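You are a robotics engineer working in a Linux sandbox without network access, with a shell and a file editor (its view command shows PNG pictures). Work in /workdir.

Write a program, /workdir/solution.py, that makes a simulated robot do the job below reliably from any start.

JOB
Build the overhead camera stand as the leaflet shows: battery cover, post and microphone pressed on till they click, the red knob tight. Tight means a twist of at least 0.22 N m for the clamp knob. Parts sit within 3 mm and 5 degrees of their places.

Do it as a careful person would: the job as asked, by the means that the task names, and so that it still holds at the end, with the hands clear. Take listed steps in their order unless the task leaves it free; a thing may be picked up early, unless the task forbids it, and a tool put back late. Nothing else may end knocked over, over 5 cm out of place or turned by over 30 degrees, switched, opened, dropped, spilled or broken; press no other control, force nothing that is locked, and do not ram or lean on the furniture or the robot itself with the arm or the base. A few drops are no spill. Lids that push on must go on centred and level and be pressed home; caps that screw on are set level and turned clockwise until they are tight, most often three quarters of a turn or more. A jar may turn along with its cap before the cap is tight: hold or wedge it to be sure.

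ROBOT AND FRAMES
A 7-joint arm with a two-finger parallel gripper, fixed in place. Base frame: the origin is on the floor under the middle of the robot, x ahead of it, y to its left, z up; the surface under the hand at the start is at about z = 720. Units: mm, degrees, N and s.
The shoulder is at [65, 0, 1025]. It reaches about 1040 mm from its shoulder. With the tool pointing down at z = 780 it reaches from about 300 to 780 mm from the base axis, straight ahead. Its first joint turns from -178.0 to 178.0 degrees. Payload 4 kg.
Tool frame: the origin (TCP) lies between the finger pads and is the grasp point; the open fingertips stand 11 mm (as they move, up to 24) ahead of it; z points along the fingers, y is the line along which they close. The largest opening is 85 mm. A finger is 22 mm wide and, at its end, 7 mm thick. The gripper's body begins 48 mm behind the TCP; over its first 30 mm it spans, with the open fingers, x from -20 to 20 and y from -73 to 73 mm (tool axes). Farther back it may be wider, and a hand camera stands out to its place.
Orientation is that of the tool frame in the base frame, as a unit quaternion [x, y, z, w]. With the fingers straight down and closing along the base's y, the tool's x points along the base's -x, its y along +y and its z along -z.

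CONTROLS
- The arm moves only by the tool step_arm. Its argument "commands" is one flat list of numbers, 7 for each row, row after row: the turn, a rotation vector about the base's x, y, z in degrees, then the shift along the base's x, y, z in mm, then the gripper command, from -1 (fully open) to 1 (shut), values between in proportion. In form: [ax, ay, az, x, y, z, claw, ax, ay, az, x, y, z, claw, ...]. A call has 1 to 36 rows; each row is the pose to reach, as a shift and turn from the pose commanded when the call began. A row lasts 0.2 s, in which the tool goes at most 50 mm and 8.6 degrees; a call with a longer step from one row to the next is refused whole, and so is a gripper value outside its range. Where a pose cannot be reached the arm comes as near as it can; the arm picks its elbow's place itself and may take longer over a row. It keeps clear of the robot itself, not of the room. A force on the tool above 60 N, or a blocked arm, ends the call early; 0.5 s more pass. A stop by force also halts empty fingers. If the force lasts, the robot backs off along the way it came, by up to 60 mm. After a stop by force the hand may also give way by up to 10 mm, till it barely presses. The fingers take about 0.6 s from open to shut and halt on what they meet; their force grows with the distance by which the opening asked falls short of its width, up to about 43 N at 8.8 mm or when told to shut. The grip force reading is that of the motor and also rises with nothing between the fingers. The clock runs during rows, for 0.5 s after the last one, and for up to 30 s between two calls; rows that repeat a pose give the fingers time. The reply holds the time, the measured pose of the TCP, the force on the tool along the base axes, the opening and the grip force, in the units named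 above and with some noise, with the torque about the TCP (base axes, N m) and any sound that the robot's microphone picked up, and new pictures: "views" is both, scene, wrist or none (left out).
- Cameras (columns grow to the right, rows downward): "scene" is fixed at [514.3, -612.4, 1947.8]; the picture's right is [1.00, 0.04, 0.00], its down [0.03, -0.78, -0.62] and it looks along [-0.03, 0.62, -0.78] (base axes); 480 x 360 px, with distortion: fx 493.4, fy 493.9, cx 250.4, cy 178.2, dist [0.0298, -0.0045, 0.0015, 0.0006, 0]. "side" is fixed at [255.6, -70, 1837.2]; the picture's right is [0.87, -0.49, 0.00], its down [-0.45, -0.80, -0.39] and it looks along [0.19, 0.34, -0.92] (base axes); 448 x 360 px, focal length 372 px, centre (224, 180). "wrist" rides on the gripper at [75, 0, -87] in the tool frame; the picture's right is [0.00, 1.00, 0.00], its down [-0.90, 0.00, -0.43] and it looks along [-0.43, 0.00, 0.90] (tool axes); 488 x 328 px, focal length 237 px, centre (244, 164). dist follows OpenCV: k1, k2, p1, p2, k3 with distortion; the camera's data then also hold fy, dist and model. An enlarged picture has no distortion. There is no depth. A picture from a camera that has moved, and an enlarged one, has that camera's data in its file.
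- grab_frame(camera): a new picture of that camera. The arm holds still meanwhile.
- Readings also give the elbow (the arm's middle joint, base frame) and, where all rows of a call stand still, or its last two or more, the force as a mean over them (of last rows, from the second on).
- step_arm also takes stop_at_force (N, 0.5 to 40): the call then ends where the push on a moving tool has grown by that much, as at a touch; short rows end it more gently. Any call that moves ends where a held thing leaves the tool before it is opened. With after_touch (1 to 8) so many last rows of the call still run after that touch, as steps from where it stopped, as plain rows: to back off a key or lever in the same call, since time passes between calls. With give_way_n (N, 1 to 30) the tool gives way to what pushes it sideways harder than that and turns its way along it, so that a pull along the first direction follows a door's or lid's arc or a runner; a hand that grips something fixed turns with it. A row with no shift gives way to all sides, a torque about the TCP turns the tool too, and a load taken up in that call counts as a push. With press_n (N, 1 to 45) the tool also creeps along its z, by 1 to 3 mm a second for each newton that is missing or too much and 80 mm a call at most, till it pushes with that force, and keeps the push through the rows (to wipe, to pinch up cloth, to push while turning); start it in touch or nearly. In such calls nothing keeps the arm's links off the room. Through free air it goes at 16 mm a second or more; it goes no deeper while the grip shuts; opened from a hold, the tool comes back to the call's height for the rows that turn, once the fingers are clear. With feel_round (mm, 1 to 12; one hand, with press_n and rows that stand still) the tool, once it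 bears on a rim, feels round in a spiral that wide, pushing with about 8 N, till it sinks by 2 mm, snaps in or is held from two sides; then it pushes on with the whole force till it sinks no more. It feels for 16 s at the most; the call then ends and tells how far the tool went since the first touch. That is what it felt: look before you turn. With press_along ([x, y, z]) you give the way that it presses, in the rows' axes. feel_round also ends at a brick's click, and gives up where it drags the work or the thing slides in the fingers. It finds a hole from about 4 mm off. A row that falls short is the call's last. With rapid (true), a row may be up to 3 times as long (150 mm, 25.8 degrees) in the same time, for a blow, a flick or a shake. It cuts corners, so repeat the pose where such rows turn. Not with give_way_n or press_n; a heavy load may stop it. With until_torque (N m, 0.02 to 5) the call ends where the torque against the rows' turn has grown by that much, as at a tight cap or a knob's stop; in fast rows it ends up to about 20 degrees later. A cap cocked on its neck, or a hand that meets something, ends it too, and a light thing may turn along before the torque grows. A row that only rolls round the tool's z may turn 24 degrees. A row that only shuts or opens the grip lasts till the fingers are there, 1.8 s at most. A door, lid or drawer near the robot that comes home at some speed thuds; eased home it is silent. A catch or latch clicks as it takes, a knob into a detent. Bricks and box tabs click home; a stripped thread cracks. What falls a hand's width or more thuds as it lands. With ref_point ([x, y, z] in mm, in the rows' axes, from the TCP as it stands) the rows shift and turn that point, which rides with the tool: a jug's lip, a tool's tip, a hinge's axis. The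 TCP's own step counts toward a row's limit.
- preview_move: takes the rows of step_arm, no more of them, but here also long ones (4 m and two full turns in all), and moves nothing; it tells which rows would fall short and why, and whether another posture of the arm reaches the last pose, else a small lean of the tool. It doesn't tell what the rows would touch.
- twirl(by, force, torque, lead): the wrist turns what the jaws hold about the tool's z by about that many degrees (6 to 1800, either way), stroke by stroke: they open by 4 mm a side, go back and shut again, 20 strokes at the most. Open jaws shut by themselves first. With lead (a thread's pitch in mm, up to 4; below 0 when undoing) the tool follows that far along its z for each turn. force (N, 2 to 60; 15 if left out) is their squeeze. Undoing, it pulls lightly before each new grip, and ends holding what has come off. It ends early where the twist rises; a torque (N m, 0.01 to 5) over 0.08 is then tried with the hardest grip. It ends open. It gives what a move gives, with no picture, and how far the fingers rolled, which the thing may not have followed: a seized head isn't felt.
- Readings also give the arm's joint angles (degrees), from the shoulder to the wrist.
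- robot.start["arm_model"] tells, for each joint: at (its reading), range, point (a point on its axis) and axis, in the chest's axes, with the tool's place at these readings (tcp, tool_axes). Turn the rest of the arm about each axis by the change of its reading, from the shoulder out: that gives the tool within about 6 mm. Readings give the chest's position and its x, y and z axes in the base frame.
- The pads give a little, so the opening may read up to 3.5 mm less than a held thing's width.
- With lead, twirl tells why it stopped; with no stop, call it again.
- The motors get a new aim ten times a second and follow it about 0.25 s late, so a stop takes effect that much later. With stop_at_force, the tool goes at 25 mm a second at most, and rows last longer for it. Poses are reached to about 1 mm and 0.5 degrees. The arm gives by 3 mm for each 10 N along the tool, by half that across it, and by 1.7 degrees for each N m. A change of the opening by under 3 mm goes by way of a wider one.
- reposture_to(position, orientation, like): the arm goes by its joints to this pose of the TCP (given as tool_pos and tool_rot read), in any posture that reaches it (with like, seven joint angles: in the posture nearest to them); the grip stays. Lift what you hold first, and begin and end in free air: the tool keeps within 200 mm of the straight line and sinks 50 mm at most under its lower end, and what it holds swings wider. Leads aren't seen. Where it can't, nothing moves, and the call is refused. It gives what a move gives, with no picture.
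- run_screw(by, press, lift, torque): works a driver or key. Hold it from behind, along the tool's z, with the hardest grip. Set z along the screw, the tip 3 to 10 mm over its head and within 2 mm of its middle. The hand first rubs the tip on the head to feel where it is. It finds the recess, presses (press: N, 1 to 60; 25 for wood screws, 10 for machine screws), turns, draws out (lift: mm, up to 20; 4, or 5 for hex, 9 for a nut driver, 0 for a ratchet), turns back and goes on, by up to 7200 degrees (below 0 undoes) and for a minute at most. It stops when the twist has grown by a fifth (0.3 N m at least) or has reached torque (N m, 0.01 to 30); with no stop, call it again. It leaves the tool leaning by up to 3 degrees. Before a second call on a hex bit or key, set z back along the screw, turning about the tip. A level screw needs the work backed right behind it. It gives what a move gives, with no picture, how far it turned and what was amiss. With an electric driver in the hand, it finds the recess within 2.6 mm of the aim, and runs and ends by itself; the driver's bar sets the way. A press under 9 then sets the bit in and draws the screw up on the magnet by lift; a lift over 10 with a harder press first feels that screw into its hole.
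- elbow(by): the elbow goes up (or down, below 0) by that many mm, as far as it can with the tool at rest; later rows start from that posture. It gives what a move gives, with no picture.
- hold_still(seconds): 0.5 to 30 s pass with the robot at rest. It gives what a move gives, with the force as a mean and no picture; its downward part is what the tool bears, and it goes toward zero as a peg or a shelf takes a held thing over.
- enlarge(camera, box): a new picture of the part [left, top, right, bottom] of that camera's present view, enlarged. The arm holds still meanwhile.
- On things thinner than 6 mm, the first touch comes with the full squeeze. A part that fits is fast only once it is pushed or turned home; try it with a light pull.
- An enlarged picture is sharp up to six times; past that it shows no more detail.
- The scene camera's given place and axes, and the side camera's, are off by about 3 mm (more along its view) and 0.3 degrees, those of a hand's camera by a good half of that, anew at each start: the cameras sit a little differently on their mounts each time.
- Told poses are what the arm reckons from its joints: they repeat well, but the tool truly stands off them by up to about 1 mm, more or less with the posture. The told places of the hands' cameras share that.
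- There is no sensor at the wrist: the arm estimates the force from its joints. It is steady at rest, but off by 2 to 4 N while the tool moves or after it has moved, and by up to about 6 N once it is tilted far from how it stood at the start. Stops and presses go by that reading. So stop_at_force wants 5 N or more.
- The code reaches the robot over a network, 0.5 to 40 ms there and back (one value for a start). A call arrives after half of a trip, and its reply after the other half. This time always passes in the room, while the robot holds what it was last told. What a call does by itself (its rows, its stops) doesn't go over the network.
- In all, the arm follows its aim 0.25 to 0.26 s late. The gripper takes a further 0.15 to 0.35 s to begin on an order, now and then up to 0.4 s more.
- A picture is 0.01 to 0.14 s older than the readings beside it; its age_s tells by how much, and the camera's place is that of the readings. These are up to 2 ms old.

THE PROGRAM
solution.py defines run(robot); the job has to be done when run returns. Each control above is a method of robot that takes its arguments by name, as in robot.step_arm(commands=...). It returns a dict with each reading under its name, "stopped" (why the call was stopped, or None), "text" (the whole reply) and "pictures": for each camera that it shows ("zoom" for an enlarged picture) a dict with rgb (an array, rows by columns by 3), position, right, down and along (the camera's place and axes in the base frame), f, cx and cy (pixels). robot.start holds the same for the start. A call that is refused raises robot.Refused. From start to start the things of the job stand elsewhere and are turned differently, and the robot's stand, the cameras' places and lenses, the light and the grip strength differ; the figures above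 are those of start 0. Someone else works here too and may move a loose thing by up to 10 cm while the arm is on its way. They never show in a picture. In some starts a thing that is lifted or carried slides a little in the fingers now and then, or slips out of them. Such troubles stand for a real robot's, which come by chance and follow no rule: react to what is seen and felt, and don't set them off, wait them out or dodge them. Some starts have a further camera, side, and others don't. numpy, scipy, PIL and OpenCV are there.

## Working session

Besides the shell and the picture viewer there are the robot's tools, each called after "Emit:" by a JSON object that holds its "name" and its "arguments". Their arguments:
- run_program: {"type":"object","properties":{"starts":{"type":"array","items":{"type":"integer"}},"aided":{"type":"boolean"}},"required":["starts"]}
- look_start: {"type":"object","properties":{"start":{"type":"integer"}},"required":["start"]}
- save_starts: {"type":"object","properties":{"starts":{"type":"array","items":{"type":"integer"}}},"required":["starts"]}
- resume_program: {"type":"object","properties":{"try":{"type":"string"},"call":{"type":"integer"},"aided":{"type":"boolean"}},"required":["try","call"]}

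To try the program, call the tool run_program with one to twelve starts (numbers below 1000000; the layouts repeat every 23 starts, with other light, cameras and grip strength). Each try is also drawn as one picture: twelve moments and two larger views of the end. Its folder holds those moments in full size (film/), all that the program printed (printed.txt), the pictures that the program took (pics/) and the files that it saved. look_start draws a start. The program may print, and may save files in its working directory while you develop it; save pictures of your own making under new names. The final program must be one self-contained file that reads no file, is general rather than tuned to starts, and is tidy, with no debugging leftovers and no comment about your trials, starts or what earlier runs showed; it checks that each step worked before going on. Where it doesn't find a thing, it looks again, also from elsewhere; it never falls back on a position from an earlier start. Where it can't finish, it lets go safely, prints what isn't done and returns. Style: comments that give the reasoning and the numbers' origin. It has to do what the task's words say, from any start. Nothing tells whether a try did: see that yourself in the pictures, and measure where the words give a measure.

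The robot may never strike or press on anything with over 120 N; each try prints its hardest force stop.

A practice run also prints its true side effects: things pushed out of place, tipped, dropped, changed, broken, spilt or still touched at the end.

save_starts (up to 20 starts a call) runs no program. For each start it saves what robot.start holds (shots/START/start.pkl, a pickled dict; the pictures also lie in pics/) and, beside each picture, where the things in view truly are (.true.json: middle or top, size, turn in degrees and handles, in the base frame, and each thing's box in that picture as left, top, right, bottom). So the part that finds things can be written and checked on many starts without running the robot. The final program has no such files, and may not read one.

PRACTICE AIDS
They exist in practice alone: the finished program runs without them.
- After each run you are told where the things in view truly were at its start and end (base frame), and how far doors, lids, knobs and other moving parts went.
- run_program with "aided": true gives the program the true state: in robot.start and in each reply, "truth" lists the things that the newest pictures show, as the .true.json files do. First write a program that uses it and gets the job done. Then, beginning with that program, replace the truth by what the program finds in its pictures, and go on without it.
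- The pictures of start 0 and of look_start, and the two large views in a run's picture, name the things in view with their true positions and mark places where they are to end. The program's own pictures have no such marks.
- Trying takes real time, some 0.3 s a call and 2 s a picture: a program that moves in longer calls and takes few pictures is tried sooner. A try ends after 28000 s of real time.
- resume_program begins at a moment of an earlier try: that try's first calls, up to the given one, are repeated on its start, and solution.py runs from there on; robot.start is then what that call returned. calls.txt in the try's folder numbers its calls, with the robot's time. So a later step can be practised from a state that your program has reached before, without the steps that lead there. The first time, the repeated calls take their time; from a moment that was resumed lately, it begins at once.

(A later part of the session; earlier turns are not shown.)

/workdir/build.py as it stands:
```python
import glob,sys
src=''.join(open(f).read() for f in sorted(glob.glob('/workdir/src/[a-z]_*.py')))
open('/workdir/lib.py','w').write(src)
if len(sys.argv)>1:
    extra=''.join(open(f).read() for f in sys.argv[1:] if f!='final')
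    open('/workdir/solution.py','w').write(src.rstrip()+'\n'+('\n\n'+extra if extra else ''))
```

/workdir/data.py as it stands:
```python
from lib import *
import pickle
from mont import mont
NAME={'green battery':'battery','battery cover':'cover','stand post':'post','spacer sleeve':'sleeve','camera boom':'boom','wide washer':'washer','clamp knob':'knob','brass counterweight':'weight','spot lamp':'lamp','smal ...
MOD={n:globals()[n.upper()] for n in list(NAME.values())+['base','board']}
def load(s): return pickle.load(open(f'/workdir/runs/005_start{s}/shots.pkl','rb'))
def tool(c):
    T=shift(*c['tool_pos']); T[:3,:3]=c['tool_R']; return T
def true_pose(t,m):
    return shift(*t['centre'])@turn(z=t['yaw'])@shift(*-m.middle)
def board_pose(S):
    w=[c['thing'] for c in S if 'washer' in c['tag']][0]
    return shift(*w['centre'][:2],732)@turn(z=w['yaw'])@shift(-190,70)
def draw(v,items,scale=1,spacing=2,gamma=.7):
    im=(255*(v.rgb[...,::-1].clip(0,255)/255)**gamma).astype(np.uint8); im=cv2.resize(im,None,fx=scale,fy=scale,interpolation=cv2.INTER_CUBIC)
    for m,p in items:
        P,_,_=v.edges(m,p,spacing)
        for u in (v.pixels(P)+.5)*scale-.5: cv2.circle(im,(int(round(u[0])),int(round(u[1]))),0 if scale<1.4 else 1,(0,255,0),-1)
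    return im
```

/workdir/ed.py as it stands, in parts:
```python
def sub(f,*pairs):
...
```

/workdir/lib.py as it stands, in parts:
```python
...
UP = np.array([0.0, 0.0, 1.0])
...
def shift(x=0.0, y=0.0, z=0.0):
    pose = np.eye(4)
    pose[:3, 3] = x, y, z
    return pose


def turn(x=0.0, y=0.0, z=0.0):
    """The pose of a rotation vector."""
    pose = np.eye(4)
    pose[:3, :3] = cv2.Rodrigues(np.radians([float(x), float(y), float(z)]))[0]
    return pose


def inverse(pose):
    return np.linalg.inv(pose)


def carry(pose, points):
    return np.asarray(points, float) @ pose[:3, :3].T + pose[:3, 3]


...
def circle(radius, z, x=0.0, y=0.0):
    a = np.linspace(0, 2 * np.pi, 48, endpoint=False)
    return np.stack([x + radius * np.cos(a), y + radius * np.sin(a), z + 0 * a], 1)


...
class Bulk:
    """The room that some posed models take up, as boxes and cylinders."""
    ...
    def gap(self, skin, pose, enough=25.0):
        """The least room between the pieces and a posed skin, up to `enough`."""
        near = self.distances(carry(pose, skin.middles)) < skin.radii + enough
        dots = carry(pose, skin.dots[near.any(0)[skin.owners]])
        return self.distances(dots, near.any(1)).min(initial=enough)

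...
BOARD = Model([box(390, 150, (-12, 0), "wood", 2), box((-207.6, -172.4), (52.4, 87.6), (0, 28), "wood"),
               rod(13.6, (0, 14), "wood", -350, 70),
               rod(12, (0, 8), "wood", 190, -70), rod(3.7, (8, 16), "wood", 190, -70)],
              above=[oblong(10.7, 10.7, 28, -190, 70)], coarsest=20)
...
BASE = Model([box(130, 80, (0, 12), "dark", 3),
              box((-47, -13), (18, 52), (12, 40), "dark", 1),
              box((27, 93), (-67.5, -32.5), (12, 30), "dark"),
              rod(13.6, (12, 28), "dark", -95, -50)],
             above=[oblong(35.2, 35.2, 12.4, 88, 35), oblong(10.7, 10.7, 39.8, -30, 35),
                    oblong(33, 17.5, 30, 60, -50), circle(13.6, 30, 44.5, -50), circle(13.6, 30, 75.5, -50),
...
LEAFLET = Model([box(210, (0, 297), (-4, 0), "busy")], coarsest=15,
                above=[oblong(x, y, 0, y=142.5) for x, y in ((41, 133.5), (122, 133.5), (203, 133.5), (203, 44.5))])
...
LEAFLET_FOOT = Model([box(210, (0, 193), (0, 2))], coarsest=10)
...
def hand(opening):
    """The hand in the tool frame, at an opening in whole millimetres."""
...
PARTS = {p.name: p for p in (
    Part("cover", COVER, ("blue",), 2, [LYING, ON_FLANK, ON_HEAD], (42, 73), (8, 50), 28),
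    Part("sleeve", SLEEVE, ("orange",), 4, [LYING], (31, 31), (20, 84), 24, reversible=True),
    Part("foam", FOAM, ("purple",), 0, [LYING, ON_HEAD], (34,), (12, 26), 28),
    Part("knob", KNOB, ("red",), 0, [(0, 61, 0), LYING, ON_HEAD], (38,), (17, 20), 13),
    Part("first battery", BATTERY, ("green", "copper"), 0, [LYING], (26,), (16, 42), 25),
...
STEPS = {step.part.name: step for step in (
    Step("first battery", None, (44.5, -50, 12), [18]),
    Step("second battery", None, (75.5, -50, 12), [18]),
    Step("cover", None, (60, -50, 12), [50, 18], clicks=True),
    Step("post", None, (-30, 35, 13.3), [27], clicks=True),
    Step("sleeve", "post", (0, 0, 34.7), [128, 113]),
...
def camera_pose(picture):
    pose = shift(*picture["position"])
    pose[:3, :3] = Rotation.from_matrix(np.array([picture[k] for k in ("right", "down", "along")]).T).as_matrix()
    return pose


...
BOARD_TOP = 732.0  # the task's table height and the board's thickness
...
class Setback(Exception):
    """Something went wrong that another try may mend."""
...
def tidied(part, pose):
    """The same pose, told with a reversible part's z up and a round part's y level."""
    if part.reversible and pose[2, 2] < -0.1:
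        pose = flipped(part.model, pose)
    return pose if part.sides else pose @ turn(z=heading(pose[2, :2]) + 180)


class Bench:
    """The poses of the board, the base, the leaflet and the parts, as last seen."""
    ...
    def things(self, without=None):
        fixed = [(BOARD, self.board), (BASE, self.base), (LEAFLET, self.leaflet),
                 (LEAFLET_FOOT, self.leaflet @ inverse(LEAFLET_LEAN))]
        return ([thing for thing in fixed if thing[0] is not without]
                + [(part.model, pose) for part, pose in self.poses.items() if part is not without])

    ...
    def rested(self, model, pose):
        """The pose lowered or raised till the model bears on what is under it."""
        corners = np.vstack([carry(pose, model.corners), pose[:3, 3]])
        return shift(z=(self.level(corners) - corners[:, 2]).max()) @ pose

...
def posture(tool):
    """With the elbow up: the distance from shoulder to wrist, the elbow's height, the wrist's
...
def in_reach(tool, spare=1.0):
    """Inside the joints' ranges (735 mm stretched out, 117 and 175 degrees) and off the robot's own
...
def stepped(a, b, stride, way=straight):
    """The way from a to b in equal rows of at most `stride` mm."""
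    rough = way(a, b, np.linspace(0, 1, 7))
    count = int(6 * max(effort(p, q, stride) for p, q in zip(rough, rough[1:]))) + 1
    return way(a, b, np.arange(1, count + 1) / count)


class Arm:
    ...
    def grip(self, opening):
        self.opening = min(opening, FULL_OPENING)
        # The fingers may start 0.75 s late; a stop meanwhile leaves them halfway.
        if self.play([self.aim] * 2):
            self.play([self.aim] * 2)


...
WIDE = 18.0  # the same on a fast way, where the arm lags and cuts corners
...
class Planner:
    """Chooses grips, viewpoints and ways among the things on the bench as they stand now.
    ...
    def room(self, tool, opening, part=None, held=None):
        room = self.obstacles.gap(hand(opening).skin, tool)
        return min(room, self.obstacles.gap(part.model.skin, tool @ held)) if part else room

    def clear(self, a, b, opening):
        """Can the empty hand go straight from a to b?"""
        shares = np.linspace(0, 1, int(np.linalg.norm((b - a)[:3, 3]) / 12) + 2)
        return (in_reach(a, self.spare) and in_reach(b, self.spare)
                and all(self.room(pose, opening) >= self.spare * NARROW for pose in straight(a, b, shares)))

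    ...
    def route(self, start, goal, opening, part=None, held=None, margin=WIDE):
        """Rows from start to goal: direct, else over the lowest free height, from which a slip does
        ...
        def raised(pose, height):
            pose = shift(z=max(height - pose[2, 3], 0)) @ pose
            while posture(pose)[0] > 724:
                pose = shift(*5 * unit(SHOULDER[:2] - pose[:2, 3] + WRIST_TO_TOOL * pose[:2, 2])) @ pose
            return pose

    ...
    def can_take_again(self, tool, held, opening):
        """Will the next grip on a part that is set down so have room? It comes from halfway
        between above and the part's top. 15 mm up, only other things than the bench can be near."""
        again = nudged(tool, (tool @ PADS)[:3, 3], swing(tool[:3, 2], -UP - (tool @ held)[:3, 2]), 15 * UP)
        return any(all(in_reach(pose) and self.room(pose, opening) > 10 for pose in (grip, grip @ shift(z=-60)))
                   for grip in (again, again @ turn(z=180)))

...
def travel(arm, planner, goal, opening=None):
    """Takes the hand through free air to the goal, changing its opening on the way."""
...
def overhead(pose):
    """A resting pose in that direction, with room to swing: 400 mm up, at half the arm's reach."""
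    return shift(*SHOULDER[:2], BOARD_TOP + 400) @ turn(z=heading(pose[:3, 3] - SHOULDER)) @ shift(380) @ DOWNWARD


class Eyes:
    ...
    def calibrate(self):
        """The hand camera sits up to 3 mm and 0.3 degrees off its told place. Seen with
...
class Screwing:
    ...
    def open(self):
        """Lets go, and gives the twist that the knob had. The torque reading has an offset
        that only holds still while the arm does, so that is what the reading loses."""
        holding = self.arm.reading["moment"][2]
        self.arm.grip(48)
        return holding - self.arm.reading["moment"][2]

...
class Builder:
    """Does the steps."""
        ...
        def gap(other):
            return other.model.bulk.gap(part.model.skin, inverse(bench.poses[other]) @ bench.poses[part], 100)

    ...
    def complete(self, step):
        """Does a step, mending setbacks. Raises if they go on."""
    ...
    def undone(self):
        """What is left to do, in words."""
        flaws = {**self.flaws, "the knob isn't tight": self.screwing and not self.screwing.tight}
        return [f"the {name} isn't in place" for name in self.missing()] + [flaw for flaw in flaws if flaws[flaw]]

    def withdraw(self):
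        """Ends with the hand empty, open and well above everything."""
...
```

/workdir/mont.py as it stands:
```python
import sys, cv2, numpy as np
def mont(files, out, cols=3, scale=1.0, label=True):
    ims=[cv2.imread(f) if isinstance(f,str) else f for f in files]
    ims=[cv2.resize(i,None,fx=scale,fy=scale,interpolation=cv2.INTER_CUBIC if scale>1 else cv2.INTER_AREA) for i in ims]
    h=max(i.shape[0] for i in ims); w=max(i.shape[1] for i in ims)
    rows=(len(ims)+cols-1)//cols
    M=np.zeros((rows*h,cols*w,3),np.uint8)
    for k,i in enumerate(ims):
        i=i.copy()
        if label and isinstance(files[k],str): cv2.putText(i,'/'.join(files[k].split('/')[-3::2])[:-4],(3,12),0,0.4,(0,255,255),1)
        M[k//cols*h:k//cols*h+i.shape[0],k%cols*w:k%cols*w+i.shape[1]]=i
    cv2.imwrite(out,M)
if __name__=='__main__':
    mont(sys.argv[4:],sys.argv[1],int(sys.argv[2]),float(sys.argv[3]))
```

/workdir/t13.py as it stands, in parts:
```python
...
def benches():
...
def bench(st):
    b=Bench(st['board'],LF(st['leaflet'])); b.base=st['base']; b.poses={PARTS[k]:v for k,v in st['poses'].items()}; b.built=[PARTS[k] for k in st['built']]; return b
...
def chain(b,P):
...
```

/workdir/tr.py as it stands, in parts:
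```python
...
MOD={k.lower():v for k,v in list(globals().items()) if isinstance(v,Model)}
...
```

View /workdir/tmp/v.png

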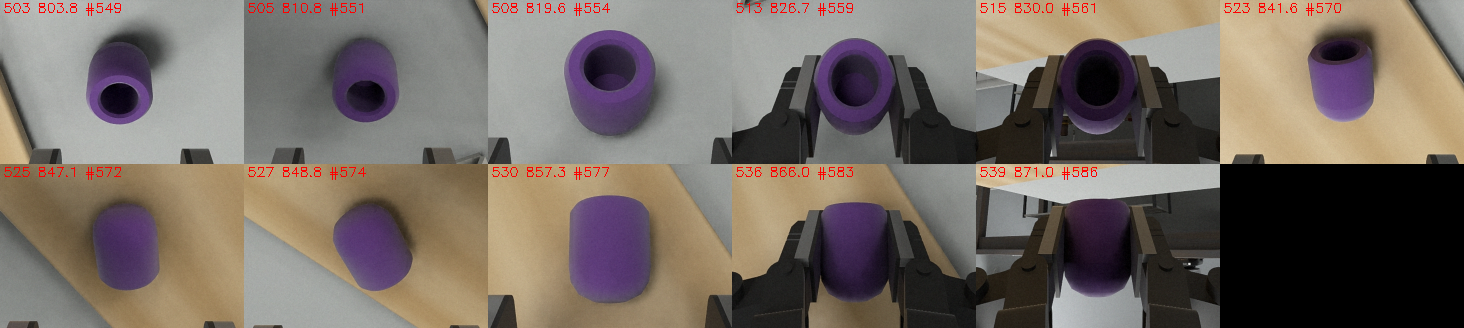

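```bash
cd /workdir && cat runs/045_start248/pics/586_zoom.json; ls runs/045_start248; cat pv.py; cat t13.py
```

```text
{"position": [590.1, 318.0, 814.1], "right": [0.9663, 0.2578, 0.0025], "down": [0.0594, -0.232, 0.9709], "along": [0.2508, -0.938, -0.2394], "f": 522.4, "cx": 243.2, "cy": 40.3, "age_s": 0.029}calls.txt
film
film.png
pics
printed.txt
solution.py
import sys,cv2,glob
from mont import mont
r=sys.argv[1]; a,b=float(sys.argv[2]),float(sys.argv[3]); ims=[]
fs=sorted(glob.glob(f'runs/{r}/pics/*_zoom.png'),key=lambda f:int(f.split('/')[-1].split('_')[0]))
cs=[l.split() for l in open(f'runs/{r}/calls.txt') if 'enlarge' in l]
assert len(fs)==len(cs),(len(fs),len(cs))
for f,(n,t,*_) in zip(fs,cs):
    if a<float(t)<b:
        im=cv2.resize(cv2.imread(f),None,fx=.5,fy=.5,interpolation=cv2.INTER_AREA); cv2.putText(im,f'{n} {t} #{f.split("/")[-1][:-9]}',(3,12),0,.45,(0,0,255),1); ims.append(im)
mont(ims[:36],'tmp/v.png',6)
# offline: a part anywhere in any rest, followed through the whole chain of moves
from tr import *
import glob,collections,os
def benches():
    if not os.path.exists('tmp/benches.pkl'):
        out={}
        for rn in sorted(glob.glob('runs/02[2-4]_*')+glob.glob('runs/03[2-9]_*')+glob.glob('runs/04*')):
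            if not os.path.exists(rn+'/trace.pkl'): continue
            R=Run(rn[5:]); L=int(rn.split('start')[1])%23
            for k,v in R.states.items():
                if k[1]=='do': out.setdefault((L,len(v['built'])),v)
        pickle.dump(out,open('tmp/benches.pkl','wb'))
    return pickle.load(open('tmp/benches.pkl','rb'))
def bench(st):
    b=Bench(st['board'],LF(st['leaflet'])); b.base=st['base']; b.poses={PARTS[k]:v for k,v in st['poses'].items()}; b.built=[PARTS[k] for k in st['built']]; return b
def move(b,P,g,tilt,aim):
    tool=b.poses[P]@g.tool; Planner(b).route(aim,tool@shift(z=-g.standoff),g.opening); held=inverse(g.tool); mid=b.middle(P); del b.poses[P]
    pl=Planner(b,spare=.2); up=shift(*g.lift)@tool; t=pl.placing(P,held,g.width,tilt,pl.free_spots(P,mid+g.lift),up)
    if t is None: raise Setback('no placing')
    pl.route(up,shift(z=30)@t,g.width,P,held); p=t@held
    if tilt and tilt<90:
        want={KNOB:61,LAMP:60,BOOM:0}[P.model]; p=nudged(p,carry(p,P.model.middle),unit(swing(p[:3,2],UP))*(tilt-want))
    b.poses[P]=tidied(P,b.rested(P.model,p))
def chain(b,P):
    st=STEPS[P.name]; story=[]; aim=overhead(b.base)
    try:
      for k in range(6):
        if k>2: b.snags.append(shift(*b.middle(P)))
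        for sp in (1,.3):
            pl=Planner(b,P,sp); g=pl.fitting_grip(st,b.seat(st)@shift(z=st.bears))
            if g: Planner(b).route(aim,b.poses[P]@g.tool@shift(z=-g.standoff),g.opening); return True,story
            g,tilt=pl.righting(P)
            if g: story.append(tilt); move(b,P,g,tilt,aim); break
        else:
            gap=lambda o:o.model.bulk.gap(P.model.skin,inverse(b.poses[o])@b.poses[P],100)
            for o in sorted((p for p in b.loose() if p is not P and gap(p)<50),key=gap):
                g,tilt=Planner(b,o).righting(o)
                if g: story.append(o.name); move(b,o,g,tilt,aim); break
            else:
                t,w=Planner(b,P,.5).shoving(P)
                if t is None: return False,story+['stuck']
                story.append('shove'); b.snags.append(t); b.poses[P]=b.rested(P.model,shift(*w-4*unit(w))@b.poses[P])
    except Setback as e: return False,story+[str(e)]
    return False,story
def case(seed,B):
    r=np.random.default_rng(seed); i=seed%13; P=PARTS[list(STEPS)[i]]; m=P.model
    ks=[k for k in B if k[1]==i and P.name in B[k]['poses']]; k=ks[r.integers(len(ks))]; b=bench(B[k]); O=Planner(b,P).obstacles
    near=b.middle(P)
    while 1:
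        rest=P.rests[r.integers(len(P.rests))]; d=unit(r.normal(size=2))*r.uniform(0,100)
        p=b.rested(m,shift(*near[:2]+d,BOARD_TOP+20)@turn(z=r.uniform(0,360))@rest@shift(*-m.middle))
        if O.gap(m.skin,p)>1.5 and np.hypot(*carry(p,m.middle)[:2])<905 and np.ptp(b.level(carry(p,m.skin.dots)))==0: break
    b.poses[P]=p; return k,b,P
if __name__=='__main__':
    B=benches(); C=collections.Counter()
    for seed in range(int(sys.argv[1]),int(sys.argv[2])):
        k,b,P=case(seed,B); p=b.poses[P]; t0=time.time(); good,story=chain(b,P); C[good,len(story)]+=1
        if not good or len(story)>3: print(seed,k,P.name,np.round(carry(inverse(b.board)@p,P.model.middle)),'r',round(np.hypot(*p[:2,3])),'tilt',round(angle(p[:3,2],UP)),story,round(time.time()-t0),flush=True)
    print(sorted(C.items()))
```

```bash
cd /workdir && cat tr.py | head -40; cat > t20.py <<'E'
from t13 import *
import json
B=benches(); print(sorted({k[0] for k in B}))
b=bench(B[18,12]); st=B[18,12]
print(b.board[:3,3],b.leaflet[:3,3], carry(b.leaflet,LEAFLET.middle))
j=json.load(open('runs/045_start248/pics/586_zoom.json'))
T=camera_pose(j)@inverse(st['mount']); T=shift(z=-60)@T
F=PARTS['foam']; b.poses[F]=shift(621,197,732)
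pl=Planner(b)
for back in (0,20,40,60,80,100):
    t=T@shift(z=-back); print(back,np.round(t[:3,3]),np.round(posture(t)),in_reach(t,0),in_reach(t,.2),round(pl.room(t,43),1))
t=T@shift(z=-60)
for up in range(0,300,20):
    u=shift(z=up)@t; print(up,np.round(posture(u)),in_reach(u,0),round(pl.room(u,43),1))
try: print(len(pl.route(t,overhead(t),43)))
except Setback as e: print(e)
E
python3 t20.py
```

```text
from lib import *
import pickle,sys,time
from mont import mont
from data import draw
np.set_printoptions(suppress=True,precision=2,linewidth=150)
MOD={k.lower():v for k,v in list(globals().items()) if isinstance(v,Model)}
def LF(l): return l if l[2,2]<.6 else l@turn(x=90)
class Run:
    def __init__(s,name):
        d=pickle.load(open(f'/workdir/runs/{name}/trace.pkl','rb')); s.shots={c['n']:c for c in d['shots']}; s.states=d['states']; s.fits=d['fits']
    def state(s,n,name=None):
        ks=[k for k in s.states if k[0]<=n and name in (None,k[1])]
        return s.states[ks[-1]]
    def bench(s,n,name=None):
        st=s.state(n,name); b=Bench(st['board'],LF(st['leaflet'])); b.base=st['base']; b.poses={PARTS[k]:v for k,v in st['poses'].items()}; b.built=[PARTS[k] for k in st['built']]; return b
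    def tool(s,n):
        c=s.shots[n]; T=shift(*c['tool_pos']); T[:3,:3]=c['tool_R']; return T
    def view(s,n,err=None):
        c=dict(s.shots[n]); c['rgb']=cv2.imdecode(c['png'],1); st=s.state(10**9)
        if c['cam']!='wrist': return View(c,camera_pose(c))
        v=View(c,camera_pose(c)@(st['error'] if err is None else err),[(fingers(min(85,round(c['width']))),s.tool(n))]); v.n=n
        if st['grey'] is not None: v.grey=st['grey']
        return v
    def ns(s,tag): return [n for n,c in s.shots.items() if tag in c['tag']]
    def best(s,n):
        f=[f for f in s.fits if n in f[4]]
        by={}
        for x in f:
            if x[2] not in by or x[5]>by[x[2]][5]: by[x[2]]=x
        return list(by.values())
    def show(s,n,overlay=True,scale=1):
        b=s.best(n); im=draw(s.view(n),[(MOD[x[2]],x[3]) for x in b] if overlay else [],scale)
        cv2.putText(im,'%d %s %s'%(n,s.shots[n]['tag'].split('/')[-1],' '.join('%.2f'%x[5] for x in b)),(3,12),0,.45,(0,0,255),1); return im
if __name__=='__main__':
    ims=[]
    for a in sys.argv[1:]:
        if 'start' in a: R=Run(a)
        elif a.lstrip('-').isdigit(): ims.append(R.show(abs(int(a)),a[0]!='-'))
        else: ims+=[R.show(n) for n in R.ns(a)]
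    mont(ims[:12],'tmp/v.png',3 if len(ims)!=4 else 2)
[0, 1, 2, 3, 6, 7, 8, 9, 10, 11, 12, 13, 14, 15, 16, 17, 18]
[366.9  311.4  732.05] [479.05 500.41 720.01] [533.2  543.51 851.41]
0 [619. 206. 756.] [ 663. 1138.   85.   56.] True True -0.0
20 [615. 221. 769.] [ 669. 1140.   87.   57.] True True 0.1
40 [611. 236. 782.] [ 675. 1141.   90.   58.] True True 0.3
60 [607. 251. 795.] [ 682. 1140.   92.   59.] True True 0.5
80 [603. 266. 807.] [ 689. 1138.   95.   60.] True True -3.7
100 [599. 281. 820.] [ 697. 1135.   98.   62.] True True -4.5
0 [ 682. 1140.   92.   59.] True 0.5
20 [ 681. 1153.   93.   60.] True -2.3
40 [ 681. 1165.   95.   61.] True -4.3
60 [ 681. 1176.   96.   63.] True -4.6
80 [ 683. 1186.   97.   64.] True 4.0
100 [ 684. 1195.   99.   66.] True 17.3
120 [ 686. 1204.  101.   67.] True 25.0
140 [ 689. 1211.  102.   69.] True 25.0
160 [ 692. 1218.  104.   71.] True 25.0
180 [ 696. 1223.  106.   73.] True 25.0
200 [ 701. 1227.  108.   76.] True 25.0
220 [ 706. 1230.  110.   78.] True 25.0
240 [ 711. 1231.  113.   82.] True 25.0
260 [ 717. 1230.  115.   85.] False 25.0
280 [ 724. 1225.  118.   90.] False 25.0
there is no free way for the hand
```

```bash
cd /workdir && cat >> t20.py <<'E'
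def who(t,o):
    return [(n,round(g,1)) for n,g in [([k for k,v in MOD.items() if v is m][0],Bulk([(m,p)]).gap(hand(o).skin,t)) for m,p in b.things()] if g<25]
for back in (0,20,40,60): print(back,who(T@shift(z=-back),43))
for w in circle(1,0)[::4]:
    print(np.round(w[:2],1),[(round(pl.room(shift(*f*w)@t,43),1),int(in_reach(shift(*f*w)@t,0))) for f in (13,27,40,80,120)], [round(min(pl.room(shift(*f*w+u*UP)@t,43) for u in range(0,200,15)),1) for f in (20,40,80)], [all(in_reach(shift(*f*w+u*UP)@t,0) for u in range(0,200,15)) for f in (20,40,80)])
E
python3 t20.py | tail -17
```

```text
there is no free way for the hand
0 [('board', np.float64(1.7)), ('base', np.float64(19.4)), ('leaflet', np.float64(-0.0)), ('leaflet_foot', np.float64(14.9)), ('foam', np.float64(3.8)), ('boom', np.float64(11.0)), ('camera', np.float64(16.3))]
20 [('board', np.float64(14.4)), ('leaflet', np.float64(0.1)), ('leaflet_foot', np.float64(24.8)), ('foam', np.float64(3.8)), ('boom', np.float64(10.1)), ('camera', np.float64(16.9))]
40 [('leaflet', np.float64(0.3)), ('foam', np.float64(9.9)), ('boom', np.float64(10.2)), ('camera', np.float64(16.6))]
60 [('leaflet', np.float64(0.5)), ('boom', np.float64(7.0)), ('camera', np.float64(17.4))]
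[1. 0.] [(np.float64(-2.0), 1), (np.float64(-1.5), 1), (np.float64(-1.9), 1), (np.float64(-1.4), 0), (np.float64(-1.5), 0)] [np.float64(-0.4), np.float64(-2.0), np.float64(-2.0)] [True, True, False]
[0.9 0.5] [(np.float64(-2.0), 1), (np.float64(-2.0), 1), (np.float64(-1.9), 1), (np.float64(-1.9), 0), (np.float64(-1.5), 0)] [np.float64(-1.9), np.float64(-2.0), np.float64(-2.0)] [True, False, False]
[0.5 0.9] [(np.float64(-1.6), 1), (np.float64(-2.0), 1), (np.float64(-1.9), 1), (np.float64(-1.9), 0), (np.float64(-2.0), 0)] [np.float64(-2.0), np.float64(-2.0), np.float64(-2.0)] [True, False, False]
[0. 1.] [(np.float64(-0.2), 1), (np.float64(-1.4), 1), (np.float64(-2.0), 1), (np.float64(-2.0), 0), (np.float64(-1.9), 0)] [np.float64(-4.0), np.float64(-2.0), np.float64(-2.0)] [True, False, False]
[-0.5  0.9] [(np.float64(-1.2), 1), (np.float64(-1.6), 1), (np.float64(0.1), 1), (np.float64(-1.4), 1), (np.float64(-2.0), 1)] [np.float64(-8.6), np.float64(-12.4), np.float64(-10.5)] [True, True, False]
[-0.9  0.5] [(np.float64(3.7), 1), (np.float64(-0.9), 1), (np.float64(-3.8), 1), (np.float64(-9.8), 1), (np.float64(-7.1), 1)] [np.float64(-13.3), np.float64(-13.9), np.float64(-13.9)] [True, True, True]
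[-1.  0.] [(np.float64(4.9), 1), (np.float64(-3.8), 1), (np.float64(-7.7), 1), (np.float64(-14.0), 1), (np.float64(-13.9), 1)] [np.float64(-12.1), np.float64(-13.8), np.float64(-14.0)] [True, True, True]
[-0.9 -0.5] [(np.float64(5.1), 1), (np.float64(-5.3), 1), (np.float64(-10.1), 1), (np.float64(-9.9), 1), (np.float64(-5.8), 1)] [np.float64(-11.2), np.float64(-12.7), np.float64(-13.3)] [True, True, True]
[-0.5 -0.9] [(np.float64(5.1), 1), (np.float64(-1.3), 1), (np.float64(-9.3), 1), (np.float64(-12.1), 1), (np.float64(-8.1), 1)] [np.float64(-4.9), np.float64(-9.3), np.float64(-13.5)] [True, True, True]
[-0. -1.] [(np.float64(7.8), 1), (np.float64(3.2), 1), (np.float64(-0.5), 1), (np.float64(-4.0), 1), (np.float64(-0.6), 1)] [np.float64(1.0), np.float64(-0.5), np.float64(-5.0)] [True, True, True]
[ 0.5 -0.9] [(np.float64(2.3), 1), (np.float64(4.1), 1), (np.float64(-0.3), 1), (np.float64(9.5), 1), (np.float64(25.0), 1)] [np.float64(3.2), np.float64(-0.3), np.float64(9.5)] [True, True, True]
[ 0.9 -0.5] [(np.float64(-1.0), 1), (np.float64(-1.8), 1), (np.float64(-0.8), 1), (np.float64(-1.1), 1), (np.float64(-2.0), 1)] [np.float64(0.5), np.float64(-0.8), np.float64(-1.3)] [True, True, True]
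```

```bash
cd /workdir && cat ed.py && cat > tmp/e.py <<'E'
from ed import sub
sub('a','''import functools
import itertools
''','''import functools
import heapq
import itertools
''')
sub('f','''WIDE = 18.0  # the same on a fast way, where the arm lags and cuts corners
''','''WIDE = 18.0  # the same on a fast way, where the arm lags and cuts corners
OVER_ALL = BOARD_TOP + 260  # the leaflet's top edge is the highest thing on the table
''')
sub('f','''raised(p, BOARD_TOP + 260))''','''raised(p, OVER_ALL))''')
sub('f','''        raise Setback("there is no free way for the hand")
''','''        rows = self.way_out(start, opening, part, held)
        return rows + self.route(rows[-1], goal, opening, part, held)

    def way_out(self, start, opening, part, held):
        """Slow rows up from a pocket that has no straight way out, such as between boom
        and leaflet: an A* search on a 10 mm grid, in which narrow places cost the most."""
        least = min(self.room(start, opening, part, held) - 0.5, 1)
        steps = [step for step in itertools.product((-10, 0, 10), repeat=3) if 0 in step]
        ways, seen = [(0, 0, [(0, 0, 0)])], {(0, 0, 0)}
        while ways and len(seen) < 4000 and start[2, 3] < OVER_ALL:
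            _, cost, way = heapq.heappop(ways)
            if start[2, 3] + way[-1][2] >= OVER_ALL:
                corners = [shift(*cell) @ start for cell in way]
                return [pose for a, b in zip(corners, corners[1:]) for pose in stepped(a, b, 6)]
            for cell in {tuple(np.add(way[-1], step)) for step in steps} - seen:
                seen.add(cell)
                room = self.room(shift(*cell) @ start, opening, part, held)
                if room > least and in_reach(shift(*cell) @ start, 0):
                    total = cost + 1 + max(12 - room, 0) ** 2 / 10
                    heapq.heappush(ways, (total - cell[2] / 3, total, way + [cell]))
        raise Setback("there is no free way for the hand")
''')
sub('f','''        attitudes, makeshift = [], None
''','''        attitudes, best = [], (-np.inf, None)
''')
sub('f','''                    if self.can_take_again(tool, held, opening):
                        return tool
                    makeshift = tool if makeshift is None else makeshift
        return makeshift
''','''                    # The hand backs off along its fingers, and should then be free to rise.
                    room = min(self.room(shift(z=up) @ tool @ shift(z=-60), opening) for up in range(20, 200, 40))
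                    worth = min(room / WIDE, 1) + 0.5 * self.can_take_again(tool, held, opening)
                    if worth == 1.5:
                        return tool
                    best = max(best, (worth, tool), key=lambda o: o[0])
        return best[1]
''')
sub('h','''        travel(arm, Planner(bench), ready, grip.opening)
        # A last look''','''        tried, bench.snags = bench.snags, bench.snags + [pose @ grip.tool]  # unless it works
        travel(arm, Planner(bench), ready, grip.opening)
        # A last look''')
E
echo
```

```text
def sub(f,*pairs):
    import glob
    p=glob.glob('/workdir/src/%s_*.py'%f)[0] if len(f)==1 else f; s=open(p).read()
    for a,b in zip(pairs[::2],pairs[1::2]):
        if isinstance(a,tuple):
            i=s.index(a[0]); j=s.index(a[1],i+1) if a[1] else len(s); s=s[:i]+b+s[j:]
        else:
            assert s.count(a)==1,(s.count(a),a)
            s=s.replace(a,b)
    open(p,'w').write(s)
```

```bash
cd /workdir && python3 - <<'E'
s=open('tmp/e.py').read()
i=s.index("sub('h'")
s=s[:i]+"""sub('h','''        travel(arm, Planner(bench), ready, grip.opening)
        # A last look''','''        try:
            travel(arm, Planner(bench), ready, grip.opening)
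        except Setback:
            bench.snags.append(pose @ grip.tool)
            raise
        # A last look''')
"""
open('tmp/e.py','w').write(s)
E
python3 -c "exec(open('tmp/e.py').read())" && python3 build.py && cat > t20.py <<'E'
from t13 import *
import json
B=benches()
b=bench(B[18,12]); st=B[18,12]
j=json.load(open('runs/045_start248/pics/586_zoom.json'))
T=camera_pose(j)@inverse(st['mount']); T=shift(z=-60)@T
F=PARTS['foam']; b.poses[F]=shift(621,197,732)
pl=Planner(b)
t=T@shift(z=-60); t0=time.time()
rows=pl.way_out(t,43,None,None); print(time.time()-t0,len(rows))
for r in rows[::2]: print(np.round((r-t)[:3,3]),round(pl.room(r,43),1))
t0=time.time(); print(len(pl.route(t,overhead(t),43)),time.time()-t0)
E
python3 t20.py; nproc
```

```text
0.16889643669128418 55
[ 0. -3.  3.] 3.9
[  0. -10.  10.] 6.3
[  0. -17.  17.] 6.7
[  3. -20.  23.] 6.6
[ 10. -20.  30.] 8.0
[ 10. -27.  37.] 12.8
[ 10. -30.  45.] 12.2
[ 10. -30.  55.] 15.0
[ 10. -33.  63.] 15.5
[ 10. -40.  70.] 13.5
[ 10. -40.  80.] 14.6
[ 10. -47.  87.] 12.6
[ 10. -50.  95.] 12.7
[ 10. -50. 105.] 16.3
[  7. -50. 113.] 17.1
[  0. -50. 120.] 19.1
[ -7. -50. 127.] 23.9
[-13. -50. 133.] 21.9
[-20. -50. 140.] 16.9
[-27. -50. 147.] 14.9
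[-33. -50. 153.] 16.5
[-40. -50. 160.] 21.4
[-47. -50. 167.] 25.0
[-53. -50. 173.] 25.0
[-60. -50. 180.] 25.0
[-67. -50. 187.] 25.0
[-73. -50. 193.] 25.0
[-80. -50. 200.] 25.0
68 0.9350247383117676
2
```

```bash
cd /workdir && rm -f tmp/benches.pkl && python3 - <<'E'
from ed import sub
sub('t13.py',"""    b.poses[P]=tidied(P,b.rested(P.model,p))
""","""    LOG.append(('place',P.name,tall(b,P,t,g.width+14,60))); LOG.append(('pick',P.name,tall(b,P,tool,g.opening,g.standoff)))
    b.poses[P]=tidied(P,b.rested(P.model,p))
    Planner(b).route(t@shift(z=-60),aim,min(g.width+14,85))
LOG=[]
def tall(b,P,t,o,back):
    return min((round(Bulk([(m,p)]).gap(hand(min(o,85)).skin,t@shift(z=-d)),1),[k for k,v in MOD.items() if v is m][0]) for m,p in b.things(P) if m not in (BOARD,BASE,LEAFLET_FOOT) for d in (0,back/2,back))
""","if g: Planner(b).route(","if g: LOG.append(('fit',P.name,tall(b,P,b.poses[P]@g.tool,g.opening,g.standoff))); Planner(b).route(","shift(z=30)@t,g.width","shift(z=60)@t,g.width")
E
cat > t21.py <<'E'
from t13 import *
B=benches(); print(sorted({k[0] for k in B}))
for k in sorted(B):
    if k[1]>12: continue
    P=PARTS[list(STEPS)[k[1]]]; b=bench(B[k])
    if P not in b.poses: continue
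    LOG.clear(); t0=time.time(); good,story=chain(b,P)
    if not good or min(l[2][0] for l in LOG)<10 or time.time()-t0>8: print(k,good,story,[(l[0],l[1],float(l[2][0]),l[2][1]) for l in LOG if l[2][0]<10],round(time.time()-t0),flush=True)
E
time python3 t21.py
```

```text
[0, 1, 2, 3, 5, 6, 7, 8, 9, 10, 11, 12, 13, 14, 15, 16, 17, 18, 19, 20, 21, 22]
(0, 9) True [0] [('place', 'lamp', 9.5, 'foam')] 0
(1, 0) True [90, 0] [('place', 'first battery', 8.4, 'cover')] 1
(1, 5) True [] [('fit', 'boom', 9.0, 'cover')] 0
(2, 8) True [] [('fit', 'weight', 6.5, 'camera')] 0
(2, 9) True [75, 0] [('place', 'lamp', 1.3, 'foam')] 1
(7, 6) True [] [('fit', 'washer', 6.3, 'camera')] 0
(10, 2) True [] [('fit', 'cover', 5.9, 'mic')] 0
(11, 8) True [0] [('place', 'weight', 2.5, 'foam')] 0
(12, 1) True [] [('fit', 'second battery', 3.9, 'mic')] 0
(14, 0) True [0] [('place', 'first battery', 7.6, 'cover'), ('pick', 'first battery', 4.7, 'post')] 0
(14, 9) True [75, 0] [('pick', 'lamp', 7.0, 'camera'), ('pick', 'lamp', 9.9, 'camera')] 1
(15, 6) True [] [('fit', 'washer', 6.8, 'foam')] 0
(16, 0) True [] [('fit', 'first battery', 4.9, 'post')] 0
(16, 7) True [] [('fit', 'knob', 8.6, 'lamp')] 0
(17, 0) True [] [('fit', 'first battery', 4.4, 'cover')] 0
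(17, 10) True [90, 0] [('place', 'camera', 9.0, 'boom')] 0
(20, 2) True [0] [('pick', 'cover', 0.9, 'post')] 0
(20, 6) True [] [('fit', 'washer', 8.5, 'foam')] 0
real	0m37.858s
user	0m33.950s
sys	0m0.968s
```

```bash
cd /workdir && cat > tmp/e.py <<'E'
from ed import sub
sub('f','''                    room = min(self.room(shift(z=up) @ tool @ shift(z=-60), opening) for up in range(20, 200, 40))
''','''                    leaving = [tool] + [shift(z=up) @ tool @ shift(z=-60) for up in range(0, 200, 40)]
                    room = min(standing.gap(hand(opening).skin, pose) for pose in leaving)
''','''        for spot in spots if attitudes else ():
''','''        standing = Bulk([thing for thing in self.things if thing[0] not in (BOARD, BASE, LEAFLET_FOOT)])
        for spot in spots if attitudes else ():
''','''        """The tool pose that sets the held part on one of the spots, tilted
        by that much about the line between the pads. None if there is none."""''','''        """The tool pose that sets the held part on one of the spots, tilted by that much about the line
        between the pads: the first with ample room for the hand, else the roomiest. None if there is none."""''')
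E
python3 -c "exec(open('tmp/e.py').read())" && python3 build.py && python3 t21.py; (python3 t13.py 0 300 > tmp/a.txt &  python3 t13.py 300 600 > tmp/b.txt; wait); cat tmp/a.txt tmp/b.txt
```

```text
[0, 1, 2, 3, 5, 6, 7, 8, 9, 10, 11, 12, 13, 14, 15, 16, 17, 18, 19, 20, 21, 22]
(1, 5) True [] [('fit', 'boom', 9.0, 'cover')] 0
(2, 3) True [90, 0] [('pick', 'post', 9.4, 'mic')] 0
(2, 8) True [] [('fit', 'weight', 6.5, 'camera')] 0
(7, 6) True [] [('fit', 'washer', 6.3, 'camera')] 0
(10, 2) True [] [('fit', 'cover', 5.9, 'mic')] 0
(12, 1) True [] [('fit', 'second battery', 3.9, 'mic')] 0
(12, 3) True [90, 0] [('pick', 'post', 5.3, 'mic')] 1
(14, 0) True [0] [('pick', 'first battery', 4.7, 'post')] 0
(14, 9) True [75, 0] [('pick', 'lamp', 7.0, 'camera'), ('pick', 'lamp', 9.9, 'camera')] 1
(15, 6) True [] [('fit', 'washer', 6.8, 'foam')] 0
(16, 0) True [] [('fit', 'first battery', 4.9, 'post')] 0
(16, 7) True [] [('fit', 'knob', 8.6, 'lamp')] 0
(17, 0) True [] [('fit', 'first battery', 4.4, 'cover')] 0
(20, 2) True [0] [('pick', 'cover', 0.9, 'post')] 0
(20, 6) True [] [('fit', 'washer', 8.5, 'foam')] 0
280 (7, 7) knob [279. 174.   1.] r 772 tilt 180 ['foam', 'shove', 75, 0] 7
[((True, 0), 110), ((True, 1), 119), ((True, 2), 67), ((True, 3), 3), ((True, 4), 1)]
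[((True, 0), 137), ((True, 1), 100), ((True, 2), 63)]
```

```bash
cd /workdir && cat > dev/x4.py <<'E'
def _run(robot):
    st=pickle.load(open('/workdir/tmp/benches.pkl','rb'))[18,12]
    b=Builder(robot); e=b.eyes; B=e.bench=Bench(st['board'],st['leaflet'] if st['leaflet'][2,2]<.6 else st['leaflet']@turn(x=90)); B.base=st['base']
    B.poses={PARTS[k]:v for k,v in st['poses'].items()}; B.built=[PARTS[k] for k in st['built']]
    B.poses[PARTS['foam']]=shift(621,197,732); b.arm.opening=b.arm.width
    travel(b.arm,Planner(B),overhead(b.arm.aim))
    e.calibrate()
    b.complete(STEPS['foam']); b.withdraw(); print(b.undone())
E
python3 build.py dev/trace.py dev/x4.py
```

```text
(no output)
```

Emit:
{"name": "resume_program", "arguments": {"try": "045_start248", "call": 545}}

```text
start 248: the program ran to its end; ended at 1224 s after 200 calls; force stops 0; side effects: none; picture: runs/046_start248/film.png
truly, at the start (base frame, mm): green battery middle [221.0, 519.0, 757.0], turned -91.0 degrees; green battery middle [142.0, 304.0, 745.0], turned -66.0 degrees; spacer sleeve middle [17.0, 451.0, 778.0], turned -43.0 degrees; camera boom middle [305.0, 245.0, 751.0], turned -45.0 degrees; wide washer middle [452.0, 127.0, 741.0], turned -45.0 degrees; brass counterweight middle [724.0, 184.0, 738.0], turned 31.0 degrees; spot lamp middle [293.0, 152.0, 736.0], turned -53.0 degrees; small camera middle [637.0, -3.0, 742.0], turned -33.0 degrees; foam windscreen middle [700.0, 285.0, 740.0], turned 178.0 degrees; battery cover middle [64.0, 628.0, 748.0], turned 164.0 degrees; stand post middle [93.0, 468.0, 813.0], turned -14.0 degrees; clamp knob middle [697.0, 108.0, 745.0], turned -173.0 degrees; pencil microphone middle [169.0, 607.0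, 769.0], turned -45.0 degrees
truly, at the end (base frame, mm): green battery middle [403.0, 284.0, 769.0], turned -124.0 degrees; green battery middle [424.0, 262.0, 769.0], turned 167.0 degrees; spacer sleeve middle [410.0, 397.0, 826.0], turned -135.0 degrees; camera boom middle [433.0, 373.0, 891.0], turned -46.0 degrees; wide washer middle [410.0, 397.0, 895.0], turned -44.0 degrees; brass counterweight middle [362.0, 446.0, 893.0], turned 94.0 degrees; spot lamp middle [450.0, 356.0, 886.0], turned -99.0 degrees; small camera middle [492.0, 313.0, 888.0], turned -46.0 degrees; foam windscreen middle [303.0, 382.0, 813.0], turned -105.0 degrees; battery cover middle [413.0, 272.0, 772.0], turned -45.0 degrees; stand post middle [410.0, 396.0, 826.0], turned -45.0 degrees; clamp knob middle [410.0, 396.0, 910.0], turned -64.0 degrees; pencil microphone middle [304.0, 382.0, 782.0], turned -35.0 degrees; camera stand base middle [406.0, 350.0, 752.0], turned -45.0 degrees; camera parts board middle [367.0, 311.0, 740.0], turned -45.0 degrees
foam: it doesn't sit in its place
[]
```

```bash
cd /workdir && cat dev/s.sh dev/l.sh dev/c.sh; grep -v '^    \.' runs/046_start248/log.txt | cut -c1-150 | head -150; head -5 runs/046_start248/log.txt | cut -c1-200
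```

```text
#!/bin/bash
# usage: s.sh run part [maxlines] : story of one part without the moves
awk -v p="> do $2" 'index($0,"> do ")==1{on=index($0,p)==1} on' /workdir/runs/$1/log.txt | awk '!/^    \. / || /stopped|heard|reach/' | grep -v "^ *< \(pick\|release\|fetch\|let_go\|set_down\|do\)\|^ *> \(fetch\|release\|let_go\)\|! \(fetch\|do\)${M:-\|match}" | sed 's/ j \[[^]]*\]//; s/, /,/g; s/  */ /g; s/ Mz [-0-9.]*//; s/\[ /[/g; s/ cpu [0-9]//; s/= None//; s/out of reach,approached as far as the arm can/OOR/' | cut -c1-150 | head -${3:-60}
#!/bin/bash
# usage: l.sh run from to  (call numbers) ; compact log
awk -v a=$2 -v b=$3 '/^    \. /{n=$2} n>=a&&n<=b' /workdir/runs/$1/log.txt | sed -e 's/, /,/g; s/  */ /g; s/\[ /[/g; s/ \]/]/g; s/stopped in row/STOP/; s/the force on the tool changed by.*as/force/; s/out of reach,approached as far as the arm can/OOR/' | cut -c1-${4:-230}
#!/bin/bash
# compact filter
sed 's/ j \[[^]]*\]//; s/, /,/g; s/  */ /g; s/\[ /[/g; s/ cpu [0-9]*//; s/= None//; s/out of reach,approached as far as the arm can/OOR/; s/stopped in row/STOP/; s/the force on the tool changed.*/force/; s/ step / /' | cut -c1-${1:-140}
       match base 0.29 
< calibrate  = None cpu 1 mount [ 0.46  0.57 -1.1 ] [-0.15  0.06  0.  ]
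> do foam @ 12
 > fetch foam @ 12
       match foam 0.42 
       match foam 0.33 
       match foam 0.41 
   < search foam = 0.42 [621.4 198.4 733. ]/0 cpu 1 
  < look_closely foam = True cpu 1 
  < fitting_grip foam = grip(pitch 0 tcp [ 0.  0. 36.] open 58 lift [ 0.  0. 35.]) cpu 0 
  > pick foam grip(pitch 0 tcp [ 0.  0. 36.] open 58 lift [ 0.  0. 35.]) @ 16
   < check_neighbours foam = True cpu 0 
       match foam 0.23 
  < pick foam = None cpu 0 
 < fetch foam = None cpu 1 
 > take_aim foam @ 23
       match mic 0.71 
  < look_at_host mic = None cpu 0 
       match foam 0.75 
       match foam 0.76 
  < look_at_held  = None cpu 0 held [ 0.4  0.3 34.6] [ 0.1 -0.2]
 < take_aim foam = [304.4 383.  850.9]/180 cpu 0 
 > lower foam [304.4 383.  850.9]/180 @ 27
 < lower foam = True cpu 0 
 > slide_on foam @ 31
 < slide_on foam = None cpu 0 
 > work_down foam @ 35
  > inspect foam @ 35
       match foam 0.25 
       match foam 0.25 
       match foam 0.19 
  < inspect foam = False cpu 0 
  > close_round foam [304.7 383.3 806.2]/0 34 @ 39
  < close_round foam = None cpu 0 
  > push_on foam @ 48
  < push_on foam = None cpu 0 
  > inspect foam @ 51
       match foam 0.40 
       match foam 0.40 
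       match foam 0.30 
  < inspect foam = False cpu 0 
  > close_round foam [304.7 383.3 805.7]/0 34 @ 55
  < close_round foam = None cpu 0 
  > push_on foam @ 63
  < push_on foam = None cpu 0 
  > inspect foam @ 66
       match foam 0.39 
       match foam 0.39 
       match foam 0.30 
  < inspect foam = False cpu 0 
  > close_round foam [304.7 383.3 805.6]/0 34 @ 70
  < close_round foam = None cpu 0 
  > push_on foam @ 78
  < push_on foam = None cpu 0 
  > inspect foam @ 81
       match foam 0.41 
       match foam 0.42 
       match foam 0.31 
  < inspect foam = False cpu 0 
 < work_down foam = False cpu 2 
! do SETBACK it doesn't sit in its place
> recover foam it doesn't sit in its place @ 85
 > back_off 0 @ 85
 < back_off 0 = None cpu 0 
       match base 0.69 
       match base 0.68 
 < find_base  = None cpu 1 
 > inspect mic @ 89
       match mic 0.93 
 < inspect mic = True cpu 0 
< recover foam = None cpu 1 
> do foam @ 93
 > fetch foam @ 93
       match foam 0.26 
       match foam 0.19 
   < search foam = 0.23 [303.2 383.3 793.8]/0 cpu 1 
       match foam 0.26 
       match foam 0.20 
   < search foam = 0.23 [303.3 383.2 794. ]/0 cpu 1 
       match foam 0.25 
       match foam 0.19 
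   < search foam = 0.23 [303.4 383.1 794. ]/0 cpu 1 
  < look_closely foam = False cpu 4 
   < search foam = 0.23 [303.2 383.4 793.4]/1 cpu 3 
       match foam 0.39 
       match foam 0.29 
    < search foam = 0.42 [323.7 366.  785.7]/149 cpu 0 
       match foam 0.06 
       match foam 0.06 
    < search foam = 0.42 [303.3 383.6 793.9]/0 cpu 1 
       match foam 0.25 
       match foam 0.19 
    < search foam = 0.23 [302.8 417.1 745.1]/0 cpu 1 
   < look_closely foam = False cpu 4 
  < look_round [304. 383. 814.] = None cpu 7 
   < search foam = 0.44 [303.1 383.8 794. ]/1 cpu 9 
       match foam 0.61 
       match foam 0.46 
    < search foam = 0.55 [303.5 383.3 793.5]/0 cpu 1 
   < look_closely foam = True cpu 2 
  < survey 60 90 = None cpu 12 [367.1 312.4 733.1]/0 [478.4 500.2 720. ]/63
      foam [303.5 383.3 793.5]/0 
       match foam 0.60 
       match foam 0.45 
   < search foam = 0.54 [303.4 383.3 793.6]/1 cpu 1 
  < look_closely foam = True cpu 2 
  < fitting_grip foam = grip(pitch 0 tcp [ 0.  0. 36.] open 58 lift [ 0.  0. 35.]) cpu 0 
  > pick foam grip(pitch 0 tcp [ 0.  0. 36.] open 58 lift [ 0.  0. 35.]) @ 164
   < check_neighbours foam = True cpu 0 
       match foam 0.66 
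  < pick foam = None cpu 0 
 < fetch foam = None cpu 24 
 > take_aim foam @ 170
       match mic 0.42 
  < look_at_host mic = None cpu 0 
       match foam 0.66 
       match foam 0.66 
  < look_at_held  = None cpu 0 held [ 0.4  0.5 35.3] [-0.4  0.1]
 < take_aim foam = [304.6 386.1 851.5]/180 cpu 0 
 > lower foam [304.6 386.1 851.5]/180 @ 174
 < lower foam = True cpu 0 
 > slide_on foam @ 178
 < slide_on foam = None cpu 0 
 > work_down foam @ 182
  > inspect foam @ 182
       match foam 0.62 
       match foam 0.62 
       match foam 0.46 
  < inspect foam = True cpu 0 
  > push_on foam @ 186
  < push_on foam = None cpu 0 
 < work_down foam = True cpu 0 
< do foam = None cpu 25 
> push_on cover @ 189
< push_on cover = None cpu 0 
> push_on knob @ 192
< push_on knob = None cpu 0 
> push_on foam @ 195
< push_on foam = None cpu 0 
> withdraw  @ 198
< withdraw  = None cpu 0 
    . 2 step 36 t 889.6 [615.7, 171.6, 914.1] F [2.3, 1.8, 0.1] Mz -0.1 w 44.4 0.0 j [45, 58, 14, 59, 35, 85, 59]  
    . 3 step 36 t 897.4 [418.6, 162.3, 1120.9] F [-1.2, 0.2, 0.1] Mz 0.01 w 44.4 0.1 j [43, 11, 20, 81, 0, 88, 7]  
    . 4 step 2 t 898.3 [410.0, 160.0, 1131.8] F [-0.6, -0.3, 0.3] Mz 0.04 w 44.4 0.0 j [42, 9, 21, 80, -3, 90, 4]  
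    . 5 step 16 t 902.0 [364.5, 263.0, 990.4] F [0.7, 1.3, -0.3] Mz 0.11 w 44.4 0.1 j [50, 4, 20, 118, -22, 41, -97]  
    . 7 step 12 t 905.1 [446.2, 351.8, 1006.6] F [-0.1, 2.3, 0.5] Mz 0.08 w 44.4 0.0 j [43, 36, 10, 62, -12, 89, -33]  
```

```bash
cd /workdir && for r in runs/03[2-9]_* runs/044_*; do [ -f $r/log.txt ] && grep -v '^    \.' $r/log.txt | awk '/> inspect/{on=1; next} on&&/match/{s=$2" "$3; on=0} /< inspect/{print s, ($0~/True/)?"T":"F"}'; done | sort | awk '{a[$1]=a[$1]" "$2$3} END{for(k in a) print k, a[k]}' | cut -c1-260
```

```text
camera  0.30F 0.67T 0.71T 0.72T 0.72T 0.73T 0.73T 0.75T 0.75T 0.75T 0.76T 0.77T 0.77T 0.78T 0.78T 0.79T 0.79T 0.79T 0.80T 0.80T 0.81T 0.83T 0.84T 0.86T 0.87T 0.87T 0.88T
battery  0.68T 0.70T 0.71T 0.72T 0.72T 0.73T 0.73T 0.73T 0.73T 0.73T 0.74T 0.74T 0.74T 0.74T 0.74T 0.74T 0.74T 0.74T 0.74T 0.75T 0.75T 0.75T 0.75T 0.75T 0.75T 0.75T 0.76T 0.76T 0.76T 0.76T 0.76T 0.76T 0.76T 0.76T 0.76T 0.77T 0.77T 0.77T 0.77T 0.77T 0.77T 0.77T
weight  0.14F 0.14F 0.14F 0.15F 0.15F 0.15F 0.15F 0.17F 0.53T 0.55T 0.57T 0.62T 0.66T 0.67T 0.68T 0.70T 0.70T 0.70T 0.70T 0.70T 0.72T 0.73T 0.73T 0.74T 0.74T 0.75T 0.76T 0.76T 0.77T 0.77T 0.78T 0.79T 0.79T 0.79T 0.80T 0.82T
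washer  0.37T 0.38F 0.83T 0.87T 0.87T 0.88T 0.88T 0.88T 0.89T 0.89T 0.89T 0.89T 0.90T 0.90T 0.91T 0.91T 0.91T 0.92T 0.92T 0.93T 0.93T 0.93T 0.94T 0.94T 0.94T 0.95T 0.95T 0.95T 0.95T 0.95T
boom  0.65T 0.66T 0.68T 0.68T 0.68T 0.68T 0.69T 0.69T 0.70T 0.70T 0.70T 0.70T 0.71T 0.72T 0.72T 0.72T 0.73T 0.74T 0.74T 0.74T 0.75T 0.75T 0.75T 0.76T 0.76T 0.76T 0.76T 0.77T 0.79T
mic  0.20F 0.79T 0.80T 0.86T 0.93T
lamp  0.70T 0.71T 0.71T 0.76T 0.76T 0.77T 0.77T 0.78T 0.78T 0.79T 0.79T 0.79T 0.80T 0.80T 0.80T 0.80T 0.80T 0.82T 0.82T 0.82T 0.83T 0.84T 0.85T 0.85T 0.85T 0.87T 0.87T
foam  0.07F 0.14F 0.15F 0.15F 0.17F 0.18F 0.19F 0.55T 0.56T 0.56T 0.57T 0.59T 0.60T 0.61T 0.61T 0.62T 0.63T 0.65T 0.66T 0.66T 0.67T 0.67T 0.68T 0.68T 0.69T 0.69T 0.69T 0.69T 0.70T 0.71T 0.71T 0.71T 0.75T
sleeve  0.74T 0.75T 0.77T 0.77T 0.77T 0.78T 0.78T 0.80T 0.81T 0.81T 0.82T 0.82T 0.82T 0.82T 0.82T 0.82T 0.83T 0.83T 0.83T 0.83T 0.84T 0.84T 0.84T 0.84T 0.85T 0.85T 0.85T 0.86T 0.86T
```

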